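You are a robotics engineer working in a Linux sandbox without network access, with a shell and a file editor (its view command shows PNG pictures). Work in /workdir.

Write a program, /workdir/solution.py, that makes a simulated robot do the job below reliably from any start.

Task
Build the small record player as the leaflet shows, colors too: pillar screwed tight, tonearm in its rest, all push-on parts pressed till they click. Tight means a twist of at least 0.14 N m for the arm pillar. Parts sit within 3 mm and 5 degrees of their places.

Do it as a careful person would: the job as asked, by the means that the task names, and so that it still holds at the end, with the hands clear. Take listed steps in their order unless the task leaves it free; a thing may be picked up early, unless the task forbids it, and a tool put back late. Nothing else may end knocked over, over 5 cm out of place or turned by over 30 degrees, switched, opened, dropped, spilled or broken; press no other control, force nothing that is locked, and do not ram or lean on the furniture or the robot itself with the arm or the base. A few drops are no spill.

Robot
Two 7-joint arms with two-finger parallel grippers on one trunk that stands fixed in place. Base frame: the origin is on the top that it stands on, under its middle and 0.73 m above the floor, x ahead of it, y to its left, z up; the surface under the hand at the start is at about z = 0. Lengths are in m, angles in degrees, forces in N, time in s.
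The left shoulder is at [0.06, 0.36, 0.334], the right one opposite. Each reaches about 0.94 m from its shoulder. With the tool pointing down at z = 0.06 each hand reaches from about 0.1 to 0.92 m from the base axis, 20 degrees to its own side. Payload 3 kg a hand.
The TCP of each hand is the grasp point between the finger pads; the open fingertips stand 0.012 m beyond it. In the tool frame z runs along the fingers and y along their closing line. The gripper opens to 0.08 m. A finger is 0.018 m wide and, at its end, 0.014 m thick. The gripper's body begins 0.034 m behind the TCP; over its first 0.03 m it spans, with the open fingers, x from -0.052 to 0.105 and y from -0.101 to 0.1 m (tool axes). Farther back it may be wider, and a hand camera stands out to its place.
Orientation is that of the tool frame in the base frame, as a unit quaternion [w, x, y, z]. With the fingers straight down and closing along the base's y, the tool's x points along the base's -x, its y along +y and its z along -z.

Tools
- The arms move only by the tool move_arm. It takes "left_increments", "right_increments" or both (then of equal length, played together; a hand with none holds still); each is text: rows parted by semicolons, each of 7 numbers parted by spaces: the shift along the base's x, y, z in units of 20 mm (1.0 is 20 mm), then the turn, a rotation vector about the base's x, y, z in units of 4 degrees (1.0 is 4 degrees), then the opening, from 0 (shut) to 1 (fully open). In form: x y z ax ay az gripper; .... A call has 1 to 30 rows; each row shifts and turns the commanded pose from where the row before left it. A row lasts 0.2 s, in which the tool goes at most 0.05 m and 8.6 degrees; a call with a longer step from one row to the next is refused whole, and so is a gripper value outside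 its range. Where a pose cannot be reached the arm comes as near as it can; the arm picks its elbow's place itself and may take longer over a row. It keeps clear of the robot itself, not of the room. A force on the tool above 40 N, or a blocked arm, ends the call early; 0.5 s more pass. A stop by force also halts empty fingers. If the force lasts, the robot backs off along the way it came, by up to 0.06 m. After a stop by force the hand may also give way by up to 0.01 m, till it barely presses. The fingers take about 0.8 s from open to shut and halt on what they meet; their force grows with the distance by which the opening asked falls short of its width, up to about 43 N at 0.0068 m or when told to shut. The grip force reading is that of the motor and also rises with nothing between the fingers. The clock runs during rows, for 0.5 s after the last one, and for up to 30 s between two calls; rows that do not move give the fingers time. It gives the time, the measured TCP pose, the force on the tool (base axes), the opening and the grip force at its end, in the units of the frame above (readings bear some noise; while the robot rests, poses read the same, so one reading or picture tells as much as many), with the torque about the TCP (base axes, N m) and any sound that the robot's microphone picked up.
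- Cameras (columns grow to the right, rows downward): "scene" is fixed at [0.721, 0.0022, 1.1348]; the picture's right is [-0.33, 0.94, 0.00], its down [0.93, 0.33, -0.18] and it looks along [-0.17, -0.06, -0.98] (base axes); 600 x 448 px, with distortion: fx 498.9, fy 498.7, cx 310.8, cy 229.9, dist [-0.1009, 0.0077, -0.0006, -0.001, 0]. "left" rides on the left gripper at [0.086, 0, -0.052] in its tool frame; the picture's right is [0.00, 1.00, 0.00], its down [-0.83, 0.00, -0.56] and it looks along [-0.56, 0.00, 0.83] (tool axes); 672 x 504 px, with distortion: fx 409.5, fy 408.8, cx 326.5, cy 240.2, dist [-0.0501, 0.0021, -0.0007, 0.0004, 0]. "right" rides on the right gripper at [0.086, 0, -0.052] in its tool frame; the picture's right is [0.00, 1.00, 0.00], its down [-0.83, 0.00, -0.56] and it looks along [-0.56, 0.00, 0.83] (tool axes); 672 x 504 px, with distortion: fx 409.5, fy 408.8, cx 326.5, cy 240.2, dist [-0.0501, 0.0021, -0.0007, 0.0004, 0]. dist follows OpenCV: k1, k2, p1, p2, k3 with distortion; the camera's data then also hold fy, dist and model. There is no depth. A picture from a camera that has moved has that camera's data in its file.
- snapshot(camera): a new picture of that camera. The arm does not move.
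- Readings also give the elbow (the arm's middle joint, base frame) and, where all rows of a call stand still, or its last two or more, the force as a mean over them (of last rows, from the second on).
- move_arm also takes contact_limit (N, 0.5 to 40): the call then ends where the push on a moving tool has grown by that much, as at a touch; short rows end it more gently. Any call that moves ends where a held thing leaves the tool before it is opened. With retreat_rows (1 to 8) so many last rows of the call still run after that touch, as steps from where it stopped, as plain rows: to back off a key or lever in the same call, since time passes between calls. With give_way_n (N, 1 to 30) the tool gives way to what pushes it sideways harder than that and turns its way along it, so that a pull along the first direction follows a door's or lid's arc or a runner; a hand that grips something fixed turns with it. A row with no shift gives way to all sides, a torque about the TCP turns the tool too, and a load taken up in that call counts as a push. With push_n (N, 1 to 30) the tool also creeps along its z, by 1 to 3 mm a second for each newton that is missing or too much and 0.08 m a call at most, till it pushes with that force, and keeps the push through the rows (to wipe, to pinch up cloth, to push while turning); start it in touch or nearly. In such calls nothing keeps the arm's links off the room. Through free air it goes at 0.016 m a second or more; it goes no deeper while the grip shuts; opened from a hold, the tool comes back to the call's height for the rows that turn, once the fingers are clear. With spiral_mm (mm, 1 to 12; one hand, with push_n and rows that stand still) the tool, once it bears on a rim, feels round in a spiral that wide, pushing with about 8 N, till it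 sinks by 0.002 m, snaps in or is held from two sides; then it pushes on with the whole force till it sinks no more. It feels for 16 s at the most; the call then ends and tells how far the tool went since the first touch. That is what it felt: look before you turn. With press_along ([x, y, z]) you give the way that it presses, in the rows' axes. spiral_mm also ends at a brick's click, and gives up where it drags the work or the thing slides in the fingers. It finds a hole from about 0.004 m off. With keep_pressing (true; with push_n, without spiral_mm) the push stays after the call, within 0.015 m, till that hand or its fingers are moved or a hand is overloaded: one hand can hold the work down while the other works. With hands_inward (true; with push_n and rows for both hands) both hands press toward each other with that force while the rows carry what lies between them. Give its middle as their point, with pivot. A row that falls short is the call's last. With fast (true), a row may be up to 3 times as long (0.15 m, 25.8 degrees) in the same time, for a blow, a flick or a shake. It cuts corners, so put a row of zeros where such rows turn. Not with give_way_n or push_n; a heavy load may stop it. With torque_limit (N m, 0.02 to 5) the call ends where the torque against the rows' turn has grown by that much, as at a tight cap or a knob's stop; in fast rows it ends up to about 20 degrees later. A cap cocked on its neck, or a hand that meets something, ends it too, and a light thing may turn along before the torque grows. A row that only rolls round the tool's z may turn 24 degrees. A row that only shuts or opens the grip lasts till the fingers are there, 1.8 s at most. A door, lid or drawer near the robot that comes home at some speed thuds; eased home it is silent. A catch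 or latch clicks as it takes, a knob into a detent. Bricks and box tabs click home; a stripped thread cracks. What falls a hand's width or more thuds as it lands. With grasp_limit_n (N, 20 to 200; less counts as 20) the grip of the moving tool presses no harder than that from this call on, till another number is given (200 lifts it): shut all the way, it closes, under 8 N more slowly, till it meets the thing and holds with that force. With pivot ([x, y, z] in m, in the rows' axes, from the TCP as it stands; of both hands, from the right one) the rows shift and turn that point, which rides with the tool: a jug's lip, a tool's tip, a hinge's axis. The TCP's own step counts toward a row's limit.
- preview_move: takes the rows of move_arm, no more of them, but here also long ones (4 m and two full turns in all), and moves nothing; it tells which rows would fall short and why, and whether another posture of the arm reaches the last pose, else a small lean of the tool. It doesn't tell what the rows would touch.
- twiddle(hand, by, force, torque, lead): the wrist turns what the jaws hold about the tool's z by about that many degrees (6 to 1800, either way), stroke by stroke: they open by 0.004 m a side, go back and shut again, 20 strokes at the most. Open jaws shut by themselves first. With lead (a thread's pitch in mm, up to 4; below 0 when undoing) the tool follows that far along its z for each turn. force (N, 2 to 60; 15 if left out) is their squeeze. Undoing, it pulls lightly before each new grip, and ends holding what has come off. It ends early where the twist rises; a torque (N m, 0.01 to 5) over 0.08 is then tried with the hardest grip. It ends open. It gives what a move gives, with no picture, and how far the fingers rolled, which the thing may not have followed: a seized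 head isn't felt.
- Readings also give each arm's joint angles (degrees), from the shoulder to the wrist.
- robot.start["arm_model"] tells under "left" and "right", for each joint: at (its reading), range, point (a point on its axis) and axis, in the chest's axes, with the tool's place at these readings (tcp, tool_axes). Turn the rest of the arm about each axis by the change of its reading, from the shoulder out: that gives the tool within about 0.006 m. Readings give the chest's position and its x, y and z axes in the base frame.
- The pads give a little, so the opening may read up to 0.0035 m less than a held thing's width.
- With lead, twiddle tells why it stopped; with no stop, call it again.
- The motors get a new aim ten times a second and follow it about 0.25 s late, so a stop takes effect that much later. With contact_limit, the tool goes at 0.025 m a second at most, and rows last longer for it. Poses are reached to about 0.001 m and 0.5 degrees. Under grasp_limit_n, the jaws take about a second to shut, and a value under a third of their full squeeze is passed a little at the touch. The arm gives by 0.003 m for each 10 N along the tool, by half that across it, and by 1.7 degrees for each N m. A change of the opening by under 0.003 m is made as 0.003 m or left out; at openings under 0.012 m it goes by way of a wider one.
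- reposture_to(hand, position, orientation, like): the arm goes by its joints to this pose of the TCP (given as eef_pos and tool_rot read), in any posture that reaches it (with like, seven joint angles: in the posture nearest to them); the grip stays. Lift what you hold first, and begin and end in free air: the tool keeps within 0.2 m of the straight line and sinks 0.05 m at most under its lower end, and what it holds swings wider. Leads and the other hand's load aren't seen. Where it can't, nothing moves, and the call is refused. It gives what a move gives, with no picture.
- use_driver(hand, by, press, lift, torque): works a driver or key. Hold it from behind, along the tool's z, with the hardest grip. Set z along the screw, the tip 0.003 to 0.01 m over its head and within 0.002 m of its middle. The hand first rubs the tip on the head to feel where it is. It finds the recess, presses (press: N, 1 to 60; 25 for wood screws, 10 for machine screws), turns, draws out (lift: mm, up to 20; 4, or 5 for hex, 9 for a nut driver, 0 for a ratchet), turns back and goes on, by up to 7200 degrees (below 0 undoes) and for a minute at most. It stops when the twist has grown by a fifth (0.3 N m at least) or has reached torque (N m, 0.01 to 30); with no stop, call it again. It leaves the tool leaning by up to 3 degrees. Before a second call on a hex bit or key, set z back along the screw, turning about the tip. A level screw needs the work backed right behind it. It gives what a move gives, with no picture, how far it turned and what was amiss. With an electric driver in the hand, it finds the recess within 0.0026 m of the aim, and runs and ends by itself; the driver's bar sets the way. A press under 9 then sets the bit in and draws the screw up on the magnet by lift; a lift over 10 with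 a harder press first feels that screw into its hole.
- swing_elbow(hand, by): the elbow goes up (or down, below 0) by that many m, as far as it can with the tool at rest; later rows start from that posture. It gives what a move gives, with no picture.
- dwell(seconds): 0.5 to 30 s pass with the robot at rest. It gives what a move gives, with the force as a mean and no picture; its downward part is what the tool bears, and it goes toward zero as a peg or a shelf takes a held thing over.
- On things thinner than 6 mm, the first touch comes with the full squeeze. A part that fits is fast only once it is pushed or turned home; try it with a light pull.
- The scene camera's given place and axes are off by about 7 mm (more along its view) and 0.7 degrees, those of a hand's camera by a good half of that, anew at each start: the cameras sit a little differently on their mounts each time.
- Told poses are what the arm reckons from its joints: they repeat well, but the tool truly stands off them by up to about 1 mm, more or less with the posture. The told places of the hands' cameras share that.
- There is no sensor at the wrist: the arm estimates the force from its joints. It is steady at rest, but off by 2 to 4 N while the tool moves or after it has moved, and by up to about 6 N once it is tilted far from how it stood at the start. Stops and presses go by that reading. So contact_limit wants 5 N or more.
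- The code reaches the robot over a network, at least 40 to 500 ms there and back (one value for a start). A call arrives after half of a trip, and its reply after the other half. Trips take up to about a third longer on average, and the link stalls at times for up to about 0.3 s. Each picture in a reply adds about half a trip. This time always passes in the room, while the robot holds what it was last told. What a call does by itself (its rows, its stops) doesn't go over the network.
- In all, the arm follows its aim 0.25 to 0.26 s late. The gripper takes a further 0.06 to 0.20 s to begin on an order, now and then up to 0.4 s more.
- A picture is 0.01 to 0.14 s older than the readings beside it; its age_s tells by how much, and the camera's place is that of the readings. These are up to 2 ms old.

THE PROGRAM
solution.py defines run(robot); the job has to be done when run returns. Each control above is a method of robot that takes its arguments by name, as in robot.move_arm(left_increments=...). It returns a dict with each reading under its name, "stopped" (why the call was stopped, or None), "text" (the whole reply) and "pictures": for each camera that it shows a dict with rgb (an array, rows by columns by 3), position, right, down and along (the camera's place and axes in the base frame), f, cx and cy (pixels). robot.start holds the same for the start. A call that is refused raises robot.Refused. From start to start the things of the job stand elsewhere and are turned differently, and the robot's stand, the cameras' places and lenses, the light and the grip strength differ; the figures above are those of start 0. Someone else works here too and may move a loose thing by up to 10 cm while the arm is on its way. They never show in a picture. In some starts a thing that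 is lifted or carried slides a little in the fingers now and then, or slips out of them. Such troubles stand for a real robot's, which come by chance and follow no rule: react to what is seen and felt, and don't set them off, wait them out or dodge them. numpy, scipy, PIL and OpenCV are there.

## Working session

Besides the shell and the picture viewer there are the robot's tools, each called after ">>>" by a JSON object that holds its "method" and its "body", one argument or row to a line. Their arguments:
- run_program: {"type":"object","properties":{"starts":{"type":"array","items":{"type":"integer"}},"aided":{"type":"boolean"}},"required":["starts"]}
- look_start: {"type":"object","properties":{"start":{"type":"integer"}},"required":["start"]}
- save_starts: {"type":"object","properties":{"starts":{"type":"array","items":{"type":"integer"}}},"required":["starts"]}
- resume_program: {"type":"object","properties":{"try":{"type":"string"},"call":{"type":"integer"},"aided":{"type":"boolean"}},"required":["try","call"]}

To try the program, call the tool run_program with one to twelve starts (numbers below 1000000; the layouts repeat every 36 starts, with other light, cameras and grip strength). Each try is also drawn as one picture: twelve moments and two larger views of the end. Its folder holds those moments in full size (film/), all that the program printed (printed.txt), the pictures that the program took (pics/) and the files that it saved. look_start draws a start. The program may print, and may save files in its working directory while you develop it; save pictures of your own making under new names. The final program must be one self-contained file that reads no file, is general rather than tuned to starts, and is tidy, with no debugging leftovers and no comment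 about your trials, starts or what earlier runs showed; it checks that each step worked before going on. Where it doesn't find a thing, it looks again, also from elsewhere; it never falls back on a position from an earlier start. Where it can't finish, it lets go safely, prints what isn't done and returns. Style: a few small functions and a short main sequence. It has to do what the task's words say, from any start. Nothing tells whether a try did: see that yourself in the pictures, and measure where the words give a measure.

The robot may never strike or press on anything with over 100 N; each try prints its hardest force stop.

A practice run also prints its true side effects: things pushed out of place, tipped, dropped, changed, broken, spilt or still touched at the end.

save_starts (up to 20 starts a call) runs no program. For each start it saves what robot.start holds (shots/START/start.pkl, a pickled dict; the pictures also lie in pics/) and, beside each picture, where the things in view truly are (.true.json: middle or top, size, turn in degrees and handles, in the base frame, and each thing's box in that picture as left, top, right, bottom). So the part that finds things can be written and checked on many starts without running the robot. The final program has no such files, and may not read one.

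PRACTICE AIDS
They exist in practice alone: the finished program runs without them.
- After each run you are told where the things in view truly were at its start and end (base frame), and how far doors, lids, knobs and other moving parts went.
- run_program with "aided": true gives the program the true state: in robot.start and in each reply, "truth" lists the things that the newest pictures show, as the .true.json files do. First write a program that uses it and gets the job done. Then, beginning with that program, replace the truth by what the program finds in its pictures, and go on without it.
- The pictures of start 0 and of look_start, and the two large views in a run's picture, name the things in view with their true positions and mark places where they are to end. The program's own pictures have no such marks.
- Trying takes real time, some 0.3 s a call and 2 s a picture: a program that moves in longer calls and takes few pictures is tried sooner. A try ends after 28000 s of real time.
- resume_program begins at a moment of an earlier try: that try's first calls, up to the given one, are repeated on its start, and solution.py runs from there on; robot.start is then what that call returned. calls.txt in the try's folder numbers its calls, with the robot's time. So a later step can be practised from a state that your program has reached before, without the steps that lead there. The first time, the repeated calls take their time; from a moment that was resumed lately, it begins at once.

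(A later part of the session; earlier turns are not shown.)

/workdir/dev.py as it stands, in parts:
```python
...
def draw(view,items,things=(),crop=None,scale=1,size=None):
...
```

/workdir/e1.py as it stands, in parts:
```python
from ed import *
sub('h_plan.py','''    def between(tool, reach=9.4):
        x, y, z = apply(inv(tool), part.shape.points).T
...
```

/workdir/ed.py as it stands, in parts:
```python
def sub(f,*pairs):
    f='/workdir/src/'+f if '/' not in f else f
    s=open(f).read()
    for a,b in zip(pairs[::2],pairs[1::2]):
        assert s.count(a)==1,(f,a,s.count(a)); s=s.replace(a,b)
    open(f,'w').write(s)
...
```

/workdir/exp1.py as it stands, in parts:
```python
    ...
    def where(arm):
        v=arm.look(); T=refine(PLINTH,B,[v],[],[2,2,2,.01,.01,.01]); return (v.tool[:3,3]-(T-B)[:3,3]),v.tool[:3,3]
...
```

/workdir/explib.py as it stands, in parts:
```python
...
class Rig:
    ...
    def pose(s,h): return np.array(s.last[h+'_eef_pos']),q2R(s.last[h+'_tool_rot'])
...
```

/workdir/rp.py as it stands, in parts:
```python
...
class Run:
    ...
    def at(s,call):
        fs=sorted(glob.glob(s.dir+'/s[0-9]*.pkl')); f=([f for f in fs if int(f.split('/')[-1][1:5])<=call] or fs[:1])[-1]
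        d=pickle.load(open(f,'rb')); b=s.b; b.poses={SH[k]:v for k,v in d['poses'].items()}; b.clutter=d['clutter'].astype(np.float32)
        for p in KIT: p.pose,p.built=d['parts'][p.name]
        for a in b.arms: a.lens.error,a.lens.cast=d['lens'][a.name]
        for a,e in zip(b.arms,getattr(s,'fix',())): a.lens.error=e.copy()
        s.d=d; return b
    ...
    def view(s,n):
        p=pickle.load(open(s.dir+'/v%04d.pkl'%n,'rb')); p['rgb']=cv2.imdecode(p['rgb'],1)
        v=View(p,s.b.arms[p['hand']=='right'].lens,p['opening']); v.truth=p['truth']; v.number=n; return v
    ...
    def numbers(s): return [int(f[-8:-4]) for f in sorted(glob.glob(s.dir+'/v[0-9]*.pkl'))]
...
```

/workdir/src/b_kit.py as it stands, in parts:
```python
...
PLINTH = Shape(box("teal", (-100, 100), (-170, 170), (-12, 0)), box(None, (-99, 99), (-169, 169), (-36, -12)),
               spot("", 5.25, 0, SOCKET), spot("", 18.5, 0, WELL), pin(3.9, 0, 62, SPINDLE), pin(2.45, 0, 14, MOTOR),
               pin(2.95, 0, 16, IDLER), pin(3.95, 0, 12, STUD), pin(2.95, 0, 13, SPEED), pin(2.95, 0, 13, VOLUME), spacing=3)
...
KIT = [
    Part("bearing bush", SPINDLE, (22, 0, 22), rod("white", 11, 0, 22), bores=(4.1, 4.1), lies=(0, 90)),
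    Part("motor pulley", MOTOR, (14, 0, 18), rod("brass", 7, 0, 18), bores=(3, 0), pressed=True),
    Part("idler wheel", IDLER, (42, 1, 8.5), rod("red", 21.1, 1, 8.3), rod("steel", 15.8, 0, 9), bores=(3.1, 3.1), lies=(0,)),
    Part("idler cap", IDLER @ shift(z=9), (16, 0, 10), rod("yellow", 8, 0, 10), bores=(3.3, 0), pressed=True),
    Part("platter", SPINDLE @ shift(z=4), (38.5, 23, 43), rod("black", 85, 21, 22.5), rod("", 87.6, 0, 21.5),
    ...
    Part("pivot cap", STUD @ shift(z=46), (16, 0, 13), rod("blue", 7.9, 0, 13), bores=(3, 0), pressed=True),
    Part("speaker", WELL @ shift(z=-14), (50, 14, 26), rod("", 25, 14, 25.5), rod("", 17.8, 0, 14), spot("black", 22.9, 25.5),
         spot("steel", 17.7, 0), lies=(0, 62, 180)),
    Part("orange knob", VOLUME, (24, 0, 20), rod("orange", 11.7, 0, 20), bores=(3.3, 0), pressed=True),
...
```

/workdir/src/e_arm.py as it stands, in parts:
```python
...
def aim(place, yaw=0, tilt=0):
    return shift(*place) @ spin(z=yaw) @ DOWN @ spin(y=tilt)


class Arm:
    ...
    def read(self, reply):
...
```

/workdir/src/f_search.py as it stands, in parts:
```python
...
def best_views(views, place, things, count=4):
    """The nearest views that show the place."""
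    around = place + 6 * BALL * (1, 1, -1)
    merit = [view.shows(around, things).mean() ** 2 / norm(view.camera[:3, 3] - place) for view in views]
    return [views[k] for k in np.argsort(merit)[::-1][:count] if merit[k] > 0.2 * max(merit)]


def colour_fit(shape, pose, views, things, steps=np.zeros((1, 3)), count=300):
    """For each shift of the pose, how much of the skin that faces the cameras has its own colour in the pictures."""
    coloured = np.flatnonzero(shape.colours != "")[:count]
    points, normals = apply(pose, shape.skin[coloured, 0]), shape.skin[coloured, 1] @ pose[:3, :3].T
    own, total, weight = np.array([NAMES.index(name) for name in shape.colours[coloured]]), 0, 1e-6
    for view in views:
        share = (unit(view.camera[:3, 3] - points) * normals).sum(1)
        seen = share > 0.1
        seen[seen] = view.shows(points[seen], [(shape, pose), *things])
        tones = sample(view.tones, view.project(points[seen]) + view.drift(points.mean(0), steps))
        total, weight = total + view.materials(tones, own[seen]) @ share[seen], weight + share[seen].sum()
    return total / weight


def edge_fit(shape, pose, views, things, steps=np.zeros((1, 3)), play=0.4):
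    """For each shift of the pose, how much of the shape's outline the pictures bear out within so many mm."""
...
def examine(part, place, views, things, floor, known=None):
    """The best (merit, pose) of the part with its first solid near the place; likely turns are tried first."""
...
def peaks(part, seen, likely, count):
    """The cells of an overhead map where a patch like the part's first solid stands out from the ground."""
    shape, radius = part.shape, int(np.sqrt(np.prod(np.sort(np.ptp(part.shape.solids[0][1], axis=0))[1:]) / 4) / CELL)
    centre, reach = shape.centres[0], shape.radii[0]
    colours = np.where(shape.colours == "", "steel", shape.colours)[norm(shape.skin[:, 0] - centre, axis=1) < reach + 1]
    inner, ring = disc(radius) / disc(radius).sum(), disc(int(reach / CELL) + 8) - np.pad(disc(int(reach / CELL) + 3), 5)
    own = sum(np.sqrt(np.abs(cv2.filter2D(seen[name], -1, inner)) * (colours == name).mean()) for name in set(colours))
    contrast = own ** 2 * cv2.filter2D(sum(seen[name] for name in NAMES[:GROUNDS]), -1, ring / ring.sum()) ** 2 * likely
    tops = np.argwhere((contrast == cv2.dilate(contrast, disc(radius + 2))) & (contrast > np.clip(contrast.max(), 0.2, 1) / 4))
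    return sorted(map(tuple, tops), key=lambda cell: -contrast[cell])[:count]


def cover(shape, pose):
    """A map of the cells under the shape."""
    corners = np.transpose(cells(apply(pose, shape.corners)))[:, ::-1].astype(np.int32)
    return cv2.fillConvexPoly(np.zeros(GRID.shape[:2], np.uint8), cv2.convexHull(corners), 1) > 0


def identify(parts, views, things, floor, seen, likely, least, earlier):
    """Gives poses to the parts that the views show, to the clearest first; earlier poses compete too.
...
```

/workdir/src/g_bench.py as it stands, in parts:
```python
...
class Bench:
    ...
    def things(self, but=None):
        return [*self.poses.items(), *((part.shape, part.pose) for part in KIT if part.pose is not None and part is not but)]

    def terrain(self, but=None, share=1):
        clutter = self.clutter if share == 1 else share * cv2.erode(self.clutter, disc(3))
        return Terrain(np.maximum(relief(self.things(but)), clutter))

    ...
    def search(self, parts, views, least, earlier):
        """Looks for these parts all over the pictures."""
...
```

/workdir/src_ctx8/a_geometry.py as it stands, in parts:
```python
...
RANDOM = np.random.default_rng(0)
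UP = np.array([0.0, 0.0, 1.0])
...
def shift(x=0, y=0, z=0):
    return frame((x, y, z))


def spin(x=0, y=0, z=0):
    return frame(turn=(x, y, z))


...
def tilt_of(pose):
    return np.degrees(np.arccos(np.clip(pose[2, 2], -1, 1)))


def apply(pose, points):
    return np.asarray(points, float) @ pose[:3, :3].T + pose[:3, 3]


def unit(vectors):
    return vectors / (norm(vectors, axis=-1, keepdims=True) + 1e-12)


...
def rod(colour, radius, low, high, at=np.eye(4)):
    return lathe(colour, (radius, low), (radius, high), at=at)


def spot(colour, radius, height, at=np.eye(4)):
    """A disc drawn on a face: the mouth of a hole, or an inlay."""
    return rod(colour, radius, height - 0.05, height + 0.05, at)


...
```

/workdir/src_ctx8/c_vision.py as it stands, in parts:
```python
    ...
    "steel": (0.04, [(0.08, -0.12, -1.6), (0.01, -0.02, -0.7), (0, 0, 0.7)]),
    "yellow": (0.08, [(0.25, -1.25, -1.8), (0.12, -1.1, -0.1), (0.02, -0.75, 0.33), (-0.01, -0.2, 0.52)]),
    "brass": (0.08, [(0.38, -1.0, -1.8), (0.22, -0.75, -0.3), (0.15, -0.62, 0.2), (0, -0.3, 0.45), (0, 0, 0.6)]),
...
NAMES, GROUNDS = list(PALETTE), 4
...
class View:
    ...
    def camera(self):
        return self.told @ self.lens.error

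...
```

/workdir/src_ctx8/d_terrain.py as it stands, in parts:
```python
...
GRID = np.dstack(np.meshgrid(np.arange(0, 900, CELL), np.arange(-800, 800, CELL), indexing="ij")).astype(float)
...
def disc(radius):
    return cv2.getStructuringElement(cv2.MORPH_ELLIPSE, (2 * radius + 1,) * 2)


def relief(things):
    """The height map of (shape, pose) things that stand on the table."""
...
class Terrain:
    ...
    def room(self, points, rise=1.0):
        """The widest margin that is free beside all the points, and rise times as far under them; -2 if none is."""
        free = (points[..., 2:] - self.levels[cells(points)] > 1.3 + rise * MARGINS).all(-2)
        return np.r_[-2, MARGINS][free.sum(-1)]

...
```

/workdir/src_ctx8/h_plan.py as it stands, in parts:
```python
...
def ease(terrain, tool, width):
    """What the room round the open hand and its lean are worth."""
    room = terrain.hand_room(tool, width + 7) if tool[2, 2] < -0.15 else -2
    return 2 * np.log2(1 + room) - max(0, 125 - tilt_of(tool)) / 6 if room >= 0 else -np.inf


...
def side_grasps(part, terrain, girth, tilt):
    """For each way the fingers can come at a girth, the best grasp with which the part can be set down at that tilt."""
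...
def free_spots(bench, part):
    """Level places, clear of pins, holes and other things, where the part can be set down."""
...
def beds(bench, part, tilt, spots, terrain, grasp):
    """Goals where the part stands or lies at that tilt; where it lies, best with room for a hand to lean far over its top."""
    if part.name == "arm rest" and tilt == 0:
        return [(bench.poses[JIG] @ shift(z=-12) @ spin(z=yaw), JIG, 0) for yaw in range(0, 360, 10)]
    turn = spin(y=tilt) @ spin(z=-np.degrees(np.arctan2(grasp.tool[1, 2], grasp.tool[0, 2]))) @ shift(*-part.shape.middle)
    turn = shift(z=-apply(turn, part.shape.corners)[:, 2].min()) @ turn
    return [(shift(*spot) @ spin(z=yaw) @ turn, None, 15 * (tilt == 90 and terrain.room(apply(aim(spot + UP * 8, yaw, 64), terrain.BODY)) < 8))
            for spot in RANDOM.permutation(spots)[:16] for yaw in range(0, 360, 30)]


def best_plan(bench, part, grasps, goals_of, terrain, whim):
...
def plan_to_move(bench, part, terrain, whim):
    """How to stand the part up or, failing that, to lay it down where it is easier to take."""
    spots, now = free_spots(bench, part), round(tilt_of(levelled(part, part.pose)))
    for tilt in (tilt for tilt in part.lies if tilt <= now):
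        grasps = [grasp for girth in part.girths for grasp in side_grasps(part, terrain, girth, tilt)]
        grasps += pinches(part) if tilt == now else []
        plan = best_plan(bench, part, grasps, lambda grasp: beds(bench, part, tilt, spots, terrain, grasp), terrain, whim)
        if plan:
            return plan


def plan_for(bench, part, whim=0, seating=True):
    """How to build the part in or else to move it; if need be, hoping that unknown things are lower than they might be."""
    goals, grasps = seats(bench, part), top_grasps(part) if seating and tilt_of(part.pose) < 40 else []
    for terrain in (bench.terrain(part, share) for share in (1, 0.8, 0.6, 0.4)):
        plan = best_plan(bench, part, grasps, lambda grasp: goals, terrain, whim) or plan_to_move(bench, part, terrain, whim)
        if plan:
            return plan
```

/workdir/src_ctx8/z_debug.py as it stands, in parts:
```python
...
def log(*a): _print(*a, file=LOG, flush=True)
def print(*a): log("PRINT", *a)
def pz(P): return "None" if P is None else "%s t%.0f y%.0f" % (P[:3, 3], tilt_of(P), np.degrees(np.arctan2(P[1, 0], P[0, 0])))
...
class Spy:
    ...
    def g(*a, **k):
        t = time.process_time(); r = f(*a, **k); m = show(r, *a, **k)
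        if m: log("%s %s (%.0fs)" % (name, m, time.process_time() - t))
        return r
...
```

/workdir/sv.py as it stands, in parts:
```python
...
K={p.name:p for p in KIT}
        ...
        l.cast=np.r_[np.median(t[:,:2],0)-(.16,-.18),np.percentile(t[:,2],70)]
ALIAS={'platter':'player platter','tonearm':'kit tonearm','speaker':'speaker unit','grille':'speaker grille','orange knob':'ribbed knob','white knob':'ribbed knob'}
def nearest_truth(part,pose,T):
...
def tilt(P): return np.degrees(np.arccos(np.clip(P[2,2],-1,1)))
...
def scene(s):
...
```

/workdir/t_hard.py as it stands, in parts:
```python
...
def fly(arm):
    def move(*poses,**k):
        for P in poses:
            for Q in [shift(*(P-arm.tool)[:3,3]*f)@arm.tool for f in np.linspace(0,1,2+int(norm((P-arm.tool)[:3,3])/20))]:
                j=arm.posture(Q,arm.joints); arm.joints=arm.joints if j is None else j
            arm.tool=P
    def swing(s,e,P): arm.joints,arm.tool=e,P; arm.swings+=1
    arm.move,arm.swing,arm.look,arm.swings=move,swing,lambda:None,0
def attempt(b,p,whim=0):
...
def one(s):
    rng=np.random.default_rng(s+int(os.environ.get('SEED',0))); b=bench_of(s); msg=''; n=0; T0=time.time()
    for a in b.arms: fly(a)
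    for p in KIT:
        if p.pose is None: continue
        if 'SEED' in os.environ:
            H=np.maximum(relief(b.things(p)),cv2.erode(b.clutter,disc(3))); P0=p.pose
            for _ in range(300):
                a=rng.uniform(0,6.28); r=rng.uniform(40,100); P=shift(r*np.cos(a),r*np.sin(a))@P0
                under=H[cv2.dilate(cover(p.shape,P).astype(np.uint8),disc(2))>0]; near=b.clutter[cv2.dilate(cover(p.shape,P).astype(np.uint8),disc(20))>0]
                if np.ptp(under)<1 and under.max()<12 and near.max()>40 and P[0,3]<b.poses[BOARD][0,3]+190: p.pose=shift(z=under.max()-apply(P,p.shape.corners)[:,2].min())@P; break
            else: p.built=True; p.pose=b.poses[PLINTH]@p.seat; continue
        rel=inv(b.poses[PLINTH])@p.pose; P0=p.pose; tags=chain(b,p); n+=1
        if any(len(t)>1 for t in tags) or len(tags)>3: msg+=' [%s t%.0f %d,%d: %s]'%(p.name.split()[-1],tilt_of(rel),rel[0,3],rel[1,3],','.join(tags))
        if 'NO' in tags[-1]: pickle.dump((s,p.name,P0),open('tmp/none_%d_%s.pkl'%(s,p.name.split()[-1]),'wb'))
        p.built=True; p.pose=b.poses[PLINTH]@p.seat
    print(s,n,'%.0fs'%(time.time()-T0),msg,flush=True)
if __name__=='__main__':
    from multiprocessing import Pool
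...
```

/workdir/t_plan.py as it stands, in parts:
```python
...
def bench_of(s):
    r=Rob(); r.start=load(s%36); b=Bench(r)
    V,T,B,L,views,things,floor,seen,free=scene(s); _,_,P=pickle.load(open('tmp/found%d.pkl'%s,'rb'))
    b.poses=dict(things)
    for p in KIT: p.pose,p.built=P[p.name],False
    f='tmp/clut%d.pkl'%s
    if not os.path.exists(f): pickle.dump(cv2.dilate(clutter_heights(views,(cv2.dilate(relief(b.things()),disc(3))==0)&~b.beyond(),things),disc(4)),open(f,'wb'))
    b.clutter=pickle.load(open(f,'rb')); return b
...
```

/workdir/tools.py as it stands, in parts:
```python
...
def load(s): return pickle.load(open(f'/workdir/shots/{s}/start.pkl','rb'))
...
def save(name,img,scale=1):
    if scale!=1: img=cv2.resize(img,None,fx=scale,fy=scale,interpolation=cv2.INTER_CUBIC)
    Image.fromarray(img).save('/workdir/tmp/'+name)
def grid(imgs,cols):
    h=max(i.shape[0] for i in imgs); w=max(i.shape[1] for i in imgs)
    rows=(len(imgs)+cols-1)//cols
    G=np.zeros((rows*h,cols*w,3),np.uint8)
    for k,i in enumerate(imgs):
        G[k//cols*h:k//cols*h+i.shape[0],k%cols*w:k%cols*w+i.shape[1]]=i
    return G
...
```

```bash
cd /workdir && export OMP_NUM_THREADS=1 OPENBLAS_NUM_THREADS=1; python - <<'E'
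from ed import *
sub('b_kit.py','spot("steel", 17.7, 0), lies=(0, 62, 180)),','spot("steel", 17.7, 0), lies=(0, 62, 90, 180), girths=[(50, 14, 26), (35.6, 0, 14)]),')
E
cat > t_drop.py <<'E'
"""every part in every lie at a random place between its start and its seat"""
from t_hard import *
def chain(b,p):
    tags=[]
    for k in range(7):
        try: plan,tag=attempt(b,p)
        except Trouble: plan,tag=None,'NOLOOK'
        tags.append(tag if plan is None else tag.replace(tag[0],'=' if plan.host is PLINTH else '%d'%round(tilt_of(plan.goal)),1))
        if plan is None or plan.host is PLINTH: break
        p.pose=plan.goal
    return tags
def one(s):
    rng=np.random.default_rng(s+int(os.environ.get('SEED',0))); b=bench_of(s); T0=time.time()
    for a in b.arms: fly(a)
    for p in KIT:
        if p.pose is None: continue
        H=np.maximum(relief(b.things(p)),cv2.erode(b.clutter,disc(3))); P0=p.pose; msg=''
        for lie in p.lies[1:] if re.search(os.environ.get('PART','.'),p.name) else ():
            for _ in range(500):
                f=rng.uniform(); c=f*P0[:2,3]+(1-f)*(b.poses[PLINTH]@p.seat)[:2,3]+rng.normal(0,30,2)
                P=shift(*c)@spin(z=rng.uniform(0,360))@spin(y=lie)@shift(*-p.shape.middle)
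                under=H[cv2.dilate(cover(p.shape,P).astype(np.uint8),disc(1))>0]
                if np.ptp(under)<1 and under.max()<75: break
            p.pose=shift(z=under.max()-apply(P,p.shape.corners)[:,2].min())@P
            rel=inv(b.poses[PLINTH])@p.pose; P=p.pose; tags=chain(b,p)
            if tags[-1][0]!='=' or 'NO' in tags[-1]: pickle.dump((s,p.name,P),open('tmp/none_%d_%s.pkl'%(s,p.name.split()[-1]),'wb'))
            if len(tags)>2+(lie>100) or 'NO' in tags[-1] or 'PART' in os.environ: msg+=' [t%d %d,%d z%d: %s]'%(lie,rel[0,3],rel[1,3],under.max(),','.join(tags))
        if msg: print(s,p.name,msg,flush=True)
        p.built=True; p.pose=b.poses[PLINTH]@p.seat
    print(s,'%.0fs'%(time.time()-T0),flush=True)
if __name__=='__main__':
    for a in sys.argv[1:]: one(int(a))
E
timeout 570 python t_drop.py 36 39 42; cat tmp/find.txt
```

```text
36 pivot cap  [t90 -35,70 z45: 90,0,=]
36 speaker  [t90 -43,265 z9: 62,0,=]
36 orange knob  [t90 -56,233 z9: 90,90,90,90,90,90,90]
36 355s
39 motor pulley  [t90 -19,-93 z44: 90 w-4,0,=]
39 idler cap  [t90 -154,-166 z8: 90,0,=] [t180 -141,-131 z8: 180,90,0,=]
39 arm pillar  [t90 183,-1 z8: 90,0,=]
39 counterweight  [t90 -125,110 z8: 90,0,=]
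37 29s  x0.84/1.39 x1.26/1.42
36 42s  x0.97/1.47 x1.12/1.22
38 51s  [speaker d1036 tilt 62/62 m0.85] x0.96/1.43 x1.33/1.43
39 50s  x0.84/1.27 x1.29/1.49
40 44s  x0.91/1.39 x1.25/1.31
41 59s  x0.92/1.35 x1.22/1.39
42 41s  x0.90/1.40 x1.30/1.38
44 31s  x1.00/1.51 x1.35/1.51
43 45s  x0.84/1.28 x1.22/1.36
45 34s  x0.96/1.43 x1.32/1.46
46 42s  x0.79/1.25 x0.85/0.94
47 29s  x0.92/1.42 x1.28/1.41
48 48s  x0.98/1.46 x1.14/1.30
49 35s  x0.96/1.44 x1.28/1.43
51 26s  x0.88/1.39 x1.17/1.34
50 54s  x0.92/1.35 x1.22/1.34
52 46s  x0.92/1.45 x1.33/1.49
53 31s  x0.97/1.46 x1.35/1.55
54 49s  x0.94/1.47 x1.40/1.55
55 48s  [arm rest d0 tilt 71/72 m0.77] x0.90/1.36 x1.34/1.46
56 22s  x0.94/1.41 x1.21/1.33
58 31s  x0.99/1.42 x1.42/1.53
57 65s  x0.90/1.38 x1.20/1.38
59 39s  x0.88/1.34 x1.14/1.28
60 45s  x0.80/1.31 x0.92/1.10
61 24s  x0.93/1.31 x1.22/1.38
```

```bash
cd /workdir && export OMP_NUM_THREADS=1 OPENBLAS_NUM_THREADS=1; sleep 200; tail -n +27 tmp/find.txt; cat > t1.py <<'E'
from t_drop import *
s,name,P=pickle.load(open('tmp/none_36_knob.pkl','rb')); b=bench_of(s); p=K[name]
for q in KIT[:KIT.index(p)]: q.built=True; q.pose=b.poses[PLINTH]@q.seat
p.pose=P
for k in range(3):
    ter=b.terrain(p); spots=free_spots(b,p); print(pz(p.pose) if 0 else (inv(b.poses[PLINTH])@p.pose)[:3,3],len(spots),[tuple(apply(inv(b.poses[PLINTH]),s).round()) for s in spots if s[2]>20])
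    G=[g for girth in p.girths for g in side_grasps(p,ter,girth,0)]
    E=[(ease(ter,p.pose@g.tool,g.width),g) for g in G]; ok=[g for e,g in E if e>-np.inf]
    print(len(G),len(ok),sorted({(round(180-tilt_of(g.tool)),round(180-tilt_of(p.pose@g.tool)),int(np.sign((p.pose@g.tool)[2,0]))) for g in ok})[:40])
    plan=plan_for(b,p); p.pose=plan.goal
E
python t1.py 2>&1 | sed 's/np.float64//g'
```

```text
62 30s  x0.94/1.36 x1.27/1.43
63 34s  x0.97/1.41 x1.28/1.39
64 27s  x0.93/1.37 x1.10/1.21
65 31s  [idler cap d2 tilt 32/47 m1.07] x0.95/1.45 x1.18/1.34
66 32s  x0.86/1.32 x1.33/1.47
68 31s  [arm rest d1 tilt 87/87 m0.77] x0.75/1.24 x1.18/1.30
69 27s  x0.82/1.26 x1.24/1.39
70 28s  x0.91/1.39 x1.30/1.42
71 28s  [motor pulley d3 tilt 34/81 m1.05] x0.83/1.27 x1.31/1.45
[-56.43 233.45 -24.39] 30 [((-76.0), (90.0), (0.0))]
378 7 [(66, 25, 1), (72, 18, 1), (72, 20, 1), (78, 12, 1), (78, 14, 1)]
[-69.99 259.97 -24.3 ] 29 [((-76.0), (90.0), (0.0))]
378 12 [(60, 30, 1), (60, 31, 1), (66, 24, 1), (66, 25, 1), (72, 18, 1), (72, 20, 1), (78, 12, 1), (78, 14, 1)]
[-19.99 259.97 -24.3 ] 29 [((-76.0), (90.0), (0.0))]
378 12 [(60, 30, 1), (60, 31, 1), (66, 24, 1), (66, 25, 1), (72, 18, 1), (72, 20, 1), (78, 12, 1), (78, 14, 1)]
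```

```bash
cd /workdir && export OMP_NUM_THREADS=1 OPENBLAS_NUM_THREADS=1; python - <<'E'
from ed import *
sub('h_plan.py','''    """How to stand the part up or, failing that, to lay it down where it is easier to take."""
''','''    """How to stand the part up or, failing that, to lay it down where it is easier to take.

    A round part may be let go a little short of level; it settles by itself."""
''','''    for tilt in (tilt for tilt in part.lies if tilt <= now):
''','''    for tilt in (lie + short for lie in part.lies for short in (0, 13 * part.round)[:1 + part.round] if lie + short <= now):
''','''    return [(shift(*spot) @ spin(z=yaw) @ turn, None, 15 * (tilt == 90 and terrain.room(apply(aim(spot + UP * 8, yaw, 64), terrain.BODY)) < 8))
            for spot in RANDOM.permutation(spots)[:16] for yaw in range(0, 360, 30)]
''','''    return [(shift(*spot) @ spin(z=yaw) @ turn, None,
             sum(12 for lean in (36, 64) if tilt > 45 and terrain.room(apply(aim(spot + UP * 8, yaw, lean), terrain.BODY)) < 8))
            for spot in RANDOM.permutation(spots)[:16] for yaw in range(0, 360, 30)]
''')
sub('h_plan.py','for short in (0, 13 * part.round)[:1 + part.round] if','for short in ((0, 13) if part.round else (0,)) if')
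E
cat > t1.py <<'E'
from sv import *
s=38
V,T,B,L,views,things,floor,seen,free=scene(s); p=K['speaker']
t=[t for t in T if t['name']=='speaker unit'][0]; c=np.array(t['centre'])*1000; print(t)
f,P=examine(p,c,views,things,floor); Bv=best_views(views,c,things); print(f,P[:3,3],tilt(P),edge_fit(p.shape,P,Bv,things),colour_fit(p.shape,P,Bv,things))
print([(GRID[k],round(examine(p,np.r_[GRID[k],floor[k][0]+10],views,things,floor)[0],2)) for k in peaks(p,seen,free,12)])
save('a.png',grid([draw(v,[],(),crop=(c,60),size=330) for v in Bv]+[draw(v,[(p.shape,P)],(),crop=(c,60),size=330) for v in Bv],4))
E
rm -f tmp/*.png; python t1.py
```

```text
{'name': 'speaker unit', 'centre': [0.384, 0.42, 0.021], 'size': [0.05, 0.05, 0.026], 'yaw': 22.0, 'tilt': 62, 'foot_top_z': [-0.016, 0.058]}
0.7834306375265654 [385.39 407.8   14.73] 61.999719745845816 [0.65] [0.19]
[(array([ 676., -112.]), np.float64(0.82)), (array([426., 338.]), np.float64(0.56)), (array([488., 260.]), np.float64(0.46)), (array([ 672., -578.]), np.float64(0.85)), (array([ 652., -458.]), np.float64(0.73)), (array([ 508., -238.]), np.float64(0.41)), (array([ 278., -498.]), np.float64(0.55)), (array([376., 424.]), np.float64(0.78)), (array([ 416., -458.]), np.float64(0.84)), (array([ 456., -288.]), np.float64(0.79)), (array([ 338., -458.]), np.float64(0.7)), (array([472., 370.]), np.float64(0.33))]
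```

View /workdir/tmp/a.png

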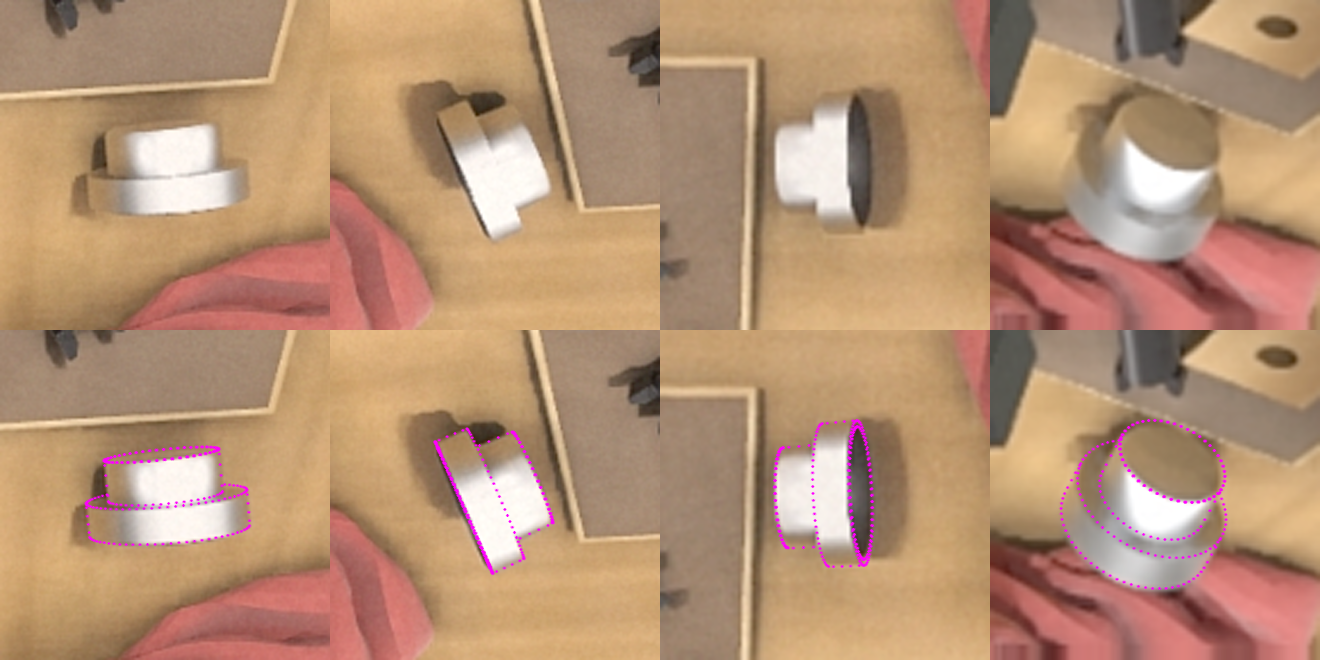

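```bash
cd /workdir && export OMP_NUM_THREADS=1 OPENBLAS_NUM_THREADS=1; python - <<'E'
from ed import *
sub('b_kit.py','''rod("", 25, 14, 25.5), rod("", 17.8, 0, 14), spot("black", 22.9, 25.5),
         spot("steel", 17.7, 0), lies''','''rod("chrome", 25, 14, 25.5), rod("chrome", 17.8, 0, 14), spot("black", 22.9, 25.5),
         lies''')
sub('c_vision.py','''    "yellow":''','''    "chrome": (0.04, [(0.01, -0.02, -0.3), (0, 0, 0.7)]),
    "yellow":''')
sub('f_search.py','''has its own colour in the pictures."""''','''has its own colour in the pictures.

    Chrome counts only where it mirrors what is above."""''','''        share = (unit(view.camera[:3, 3] - points) * normals).sum(1)
        seen = share > 0.1
''','''        sight = unit(view.camera[:3, 3] - points)
        share = (sight * normals).sum(1)
        seen = (share > 0.1) & ((own != NAMES.index("chrome")) | (2 * share * normals[:, 2] - sight[:, 2] > 0.3))
''','np.where(shape.colours == "", "steel", shape.colours)','np.where(np.isin(shape.colours, ("", "chrome")), "steel", shape.colours)')
E
rm -f tmp/seen*.pkl; python t1.py | sed 's/np.float64//g; s/array//g'; cat > t2.py <<'E'
from rp import *
import re
r=Run('018_start219'); p=K['speaker']
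for n0,n in ((603,645),(662,703),(990,1031),(1095,1135)):
    b=r.at(n); P0=p.pose; p.pose=None
    V=r.views(*[k for k in r.numbers() if n0<k<=n][-18:])
    t=[t for t in V[-1].truth if t['name']=='speaker unit']; c=np.array(t[0]['centre'])*1000 if t else c
    th=b.things(); fl=b.floor()
    f,P=examine(p,c,V,th,fl); g,Q=examine(p,apply(P0,p.shape.centres[0]),V,th,fl)
    b.search([p],V,0.6,{}); print(n,'true %.2f'%f,pz(P),'false %.2f'%g,pz(Q),'search %.2f'%p.fit,pz(p.pose),flush=True); del V
for f in sorted(glob.glob('runs/01[5-8]*/log.txt')):
    txt=open(f).read(); m=re.search(r'==== speaker.*\ntour (\[.*\]).*\nlocate fit (\S+) .* (t\d+) y',txt)
    if m:
        r=Run(f.split('/')[1]); ns=eval(m[1]); b=r.at(ns[-1]+1); V=r.views(*ns); fit,P=examine(p,p.centre,V,b.things(p),b.floor(p),p.pose)
        print(f[5:17],m[3],m[2],'>%.2f t%.0f'%(fit,tilt_of(P)),end=' | ',flush=True)
E
python t2.py
```

```text
{'name': 'speaker unit', 'centre': [0.384, 0.42, 0.021], 'size': [0.05, 0.05, 0.026], 'yaw': 22.0, 'tilt': 62, 'foot_top_z': [-0.016, 0.058]}
1.1028504014908402 [385.66 407.77  15.39] 62.00089610562947 [0.65] [0.72]
[(([ 676., -112.]), (0.55)), (([426., 338.]), (0.44)), (([488., 260.]), (0.41)), (([ 652., -458.]), (0.65)), (([ 672., -578.]), (0.75)), (([ 280., -496.]), 0), (([ 508., -238.]), (0.24)), (([ 416., -458.]), (0.69)), (([376., 424.]), (1.1)), (([ 456., -288.]), (0.77)), (([ 338., -458.]), (0.63)), (([472., 370.]), (0.31))]
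645 true 1.10 [444.12 334.57  35.35] t180 y-177 false 0.62 [ 417.22 -460.32   -0.49] t0 y-0 search 1.08 [444.16 334.62  35.46] t180 y177
703 true 1.06 [444.16 334.92  35.51] t180 y-180 false 0.86 [561.08 -67.53  88.12] t62 y3 search 1.06 [444.15 334.91  35.51] t180 y-179
1031 true 1.13 [444.05 334.48  35.61] t180 y-177 false 0.64 [ 414.04 -458.02   -0.08] t0 y-0 search 1.13 [444.04 334.45  35.57] t180 y-176
1135 true 1.11 [444.32 334.64  35.88] t180 y177 false 0.62 [ 416.26 -457.88    0.46] t0 y-1 search 1.10 [444.33 334.64  35.87] t180 y-180
015_start108 t33 1.41 >1.41 t33 | 015_start110 t62 0.95 >1.03 t62 | 015_start112 t0 1.49 >1.48 t0 | 015_start116 t0 1.48 >1.48 t0 | 015_start117 t0 1.46 >1.45 t0 | 015_start118 t0 1.51 >1.50 t0 | 015_start121 t18 1.42 >1.42 t18 | 015_start132 t0 1.49 >1.48 t0 | 015_start134 t0 1.44 >1.43 t0 | 015_start140 t0 1.49 >1.48 t0 | 016_start147 t21 1.42 >1.41 t21 | 016_start149 t62 1.33 >1.30 t62 | 016_start150 t23 1.46 >1.44 t23 | 016_start151 t0 1.42 >1.41 t0 | 016_start155 t0 1.49 >1.47 t0 | 016_start156 t0 0.76 >0.66 t0 | 016_start159 t0 1.48 >1.47 t0 | 016_start160 t26 1.46 >1.44 t26 | 016_start173 t0 1.38 >1.35 t0 | 017_start197 t0 1.38 >1.44 t0 | 017_start198 t0 1.45 >1.43 t0 | 017_start199 t0 1.41 >1.39 t0 | 017_start200 t0 1.53 >1.51 t0 | 017_start201 t26 1.47 >1.45 t26 | 017_start202 t0 1.51 >1.46 t0 | 017_start203 t0 1.43 >1.44 t0 | 017_start205 t23 1.40 >1.38 t23 | 017_start207 t21 1.37 >1.36 t21 | 017_start208 t0 1.49 >1.46 t0 | 018_start210 t0 1.41 >1.40 t0 | 018_start211 t25 1.43 >1.41 t25 | 018_start213 t0 1.48 >1.46 t0 | 018_start214 t0 1.51 >1.49 t0 | 018_start215 t0 1.50 >1.48 t0 | 018_start219 t21 1.25 >1.41 t21 | 018_start228 t0 1.34 >1.32 t0 | 018_start229 t18 1.46 >1.45 t18 | 018_start233 t0 1.49 >1.48 t0 | 018_start248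 t0 1.48 >1.47 t0 | 
```

```bash
cd /workdir && export OMP_NUM_THREADS=1 OPENBLAS_NUM_THREADS=1
(python t_drop.py 36 39 42 45 48 51 54 57 > tmp/drop.txt 2>&1 &) ; sleep 575; cat tmp/drop.txt
```

```text
36 orange knob  [t90 -56,233 z9: 90,0,=]
36 263s
39 motor pulley  [t90 -19,-93 z44: 90 w-4,0,=]
39 counterweight  [t90 -125,110 z8: 90,0,=]
39 pivot cap  [t180 172,181 z8: 90,90,0,=]
39 white knob  [t90 87,117 z44: 90,0,=]
39 275s
42 bearing bush  [t90 -25,-63 z44: 90 w-2,0,=]
```

```bash
cd /workdir && sleep 570; tail -n +9 tmp/drop.txt; free -m | head -2; nproc
```

```text
42 motor pulley  [t90 -76,-84 z44: 90,0,=]
42 arm rest  [t90 50,137 z44: 90,0,=]
42 counterweight  [t90 -59,85 z44: 90,0,=]
42 pivot cap  [t180 127,311 z8: 90,13,0,=]
42 orange knob  [t90 122,249 z8: 90,0,=]
42 295s
45 record weight  [t90 60,-237 z8: 90,0,=]
45 counterweight  [t90 131,288 z8: 90,0,=]
45 pivot cap  [t90 -74,194 z8: 90,0,=] [t180 -114,189 z8: 90,13,0,=]
45 orange knob  [t90 136,116 z8: 90,0,=]
45 grille  [t90 -146,160 z8: 90,0,=]
45 299s
               total        used        free      shared  buff/cache   available
Mem:            3984         642        3255          13         349        3341
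2
```

```bash
cd /workdir && sleep 575; tail -n +9 tmp/drop.txt | grep -v -E "^\S+ [0-9]+s$" | tail -n +6
```

```text
45 record weight  [t90 60,-237 z8: 90,0,=]
45 counterweight  [t90 131,288 z8: 90,0,=]
45 pivot cap  [t90 -74,194 z8: 90,0,=] [t180 -114,189 z8: 90,13,0,=]
45 orange knob  [t90 136,116 z8: 90,0,=]
45 grille  [t90 -146,160 z8: 90,0,=]
48 pivot cap  [t180 121,90 z9: 90,13,0,=]
48 white knob  [t90 110,186 z9: 90 w-2,0,=]
51 idler cap  [t90 -14,-87 z44: 90,0,=]
54 counterweight  [t90 -114,133 z8: NONE]
54 pivot cap  [t180 7,189 z8: 90,90,13,0,=]
```

```bash
cd /workdir && pkill -f t_drop.py; ./mk; df -h /workdir | tail -1
```

```text
1456 solution.py
/dev/vda        252G   14G   68G  17% /
```

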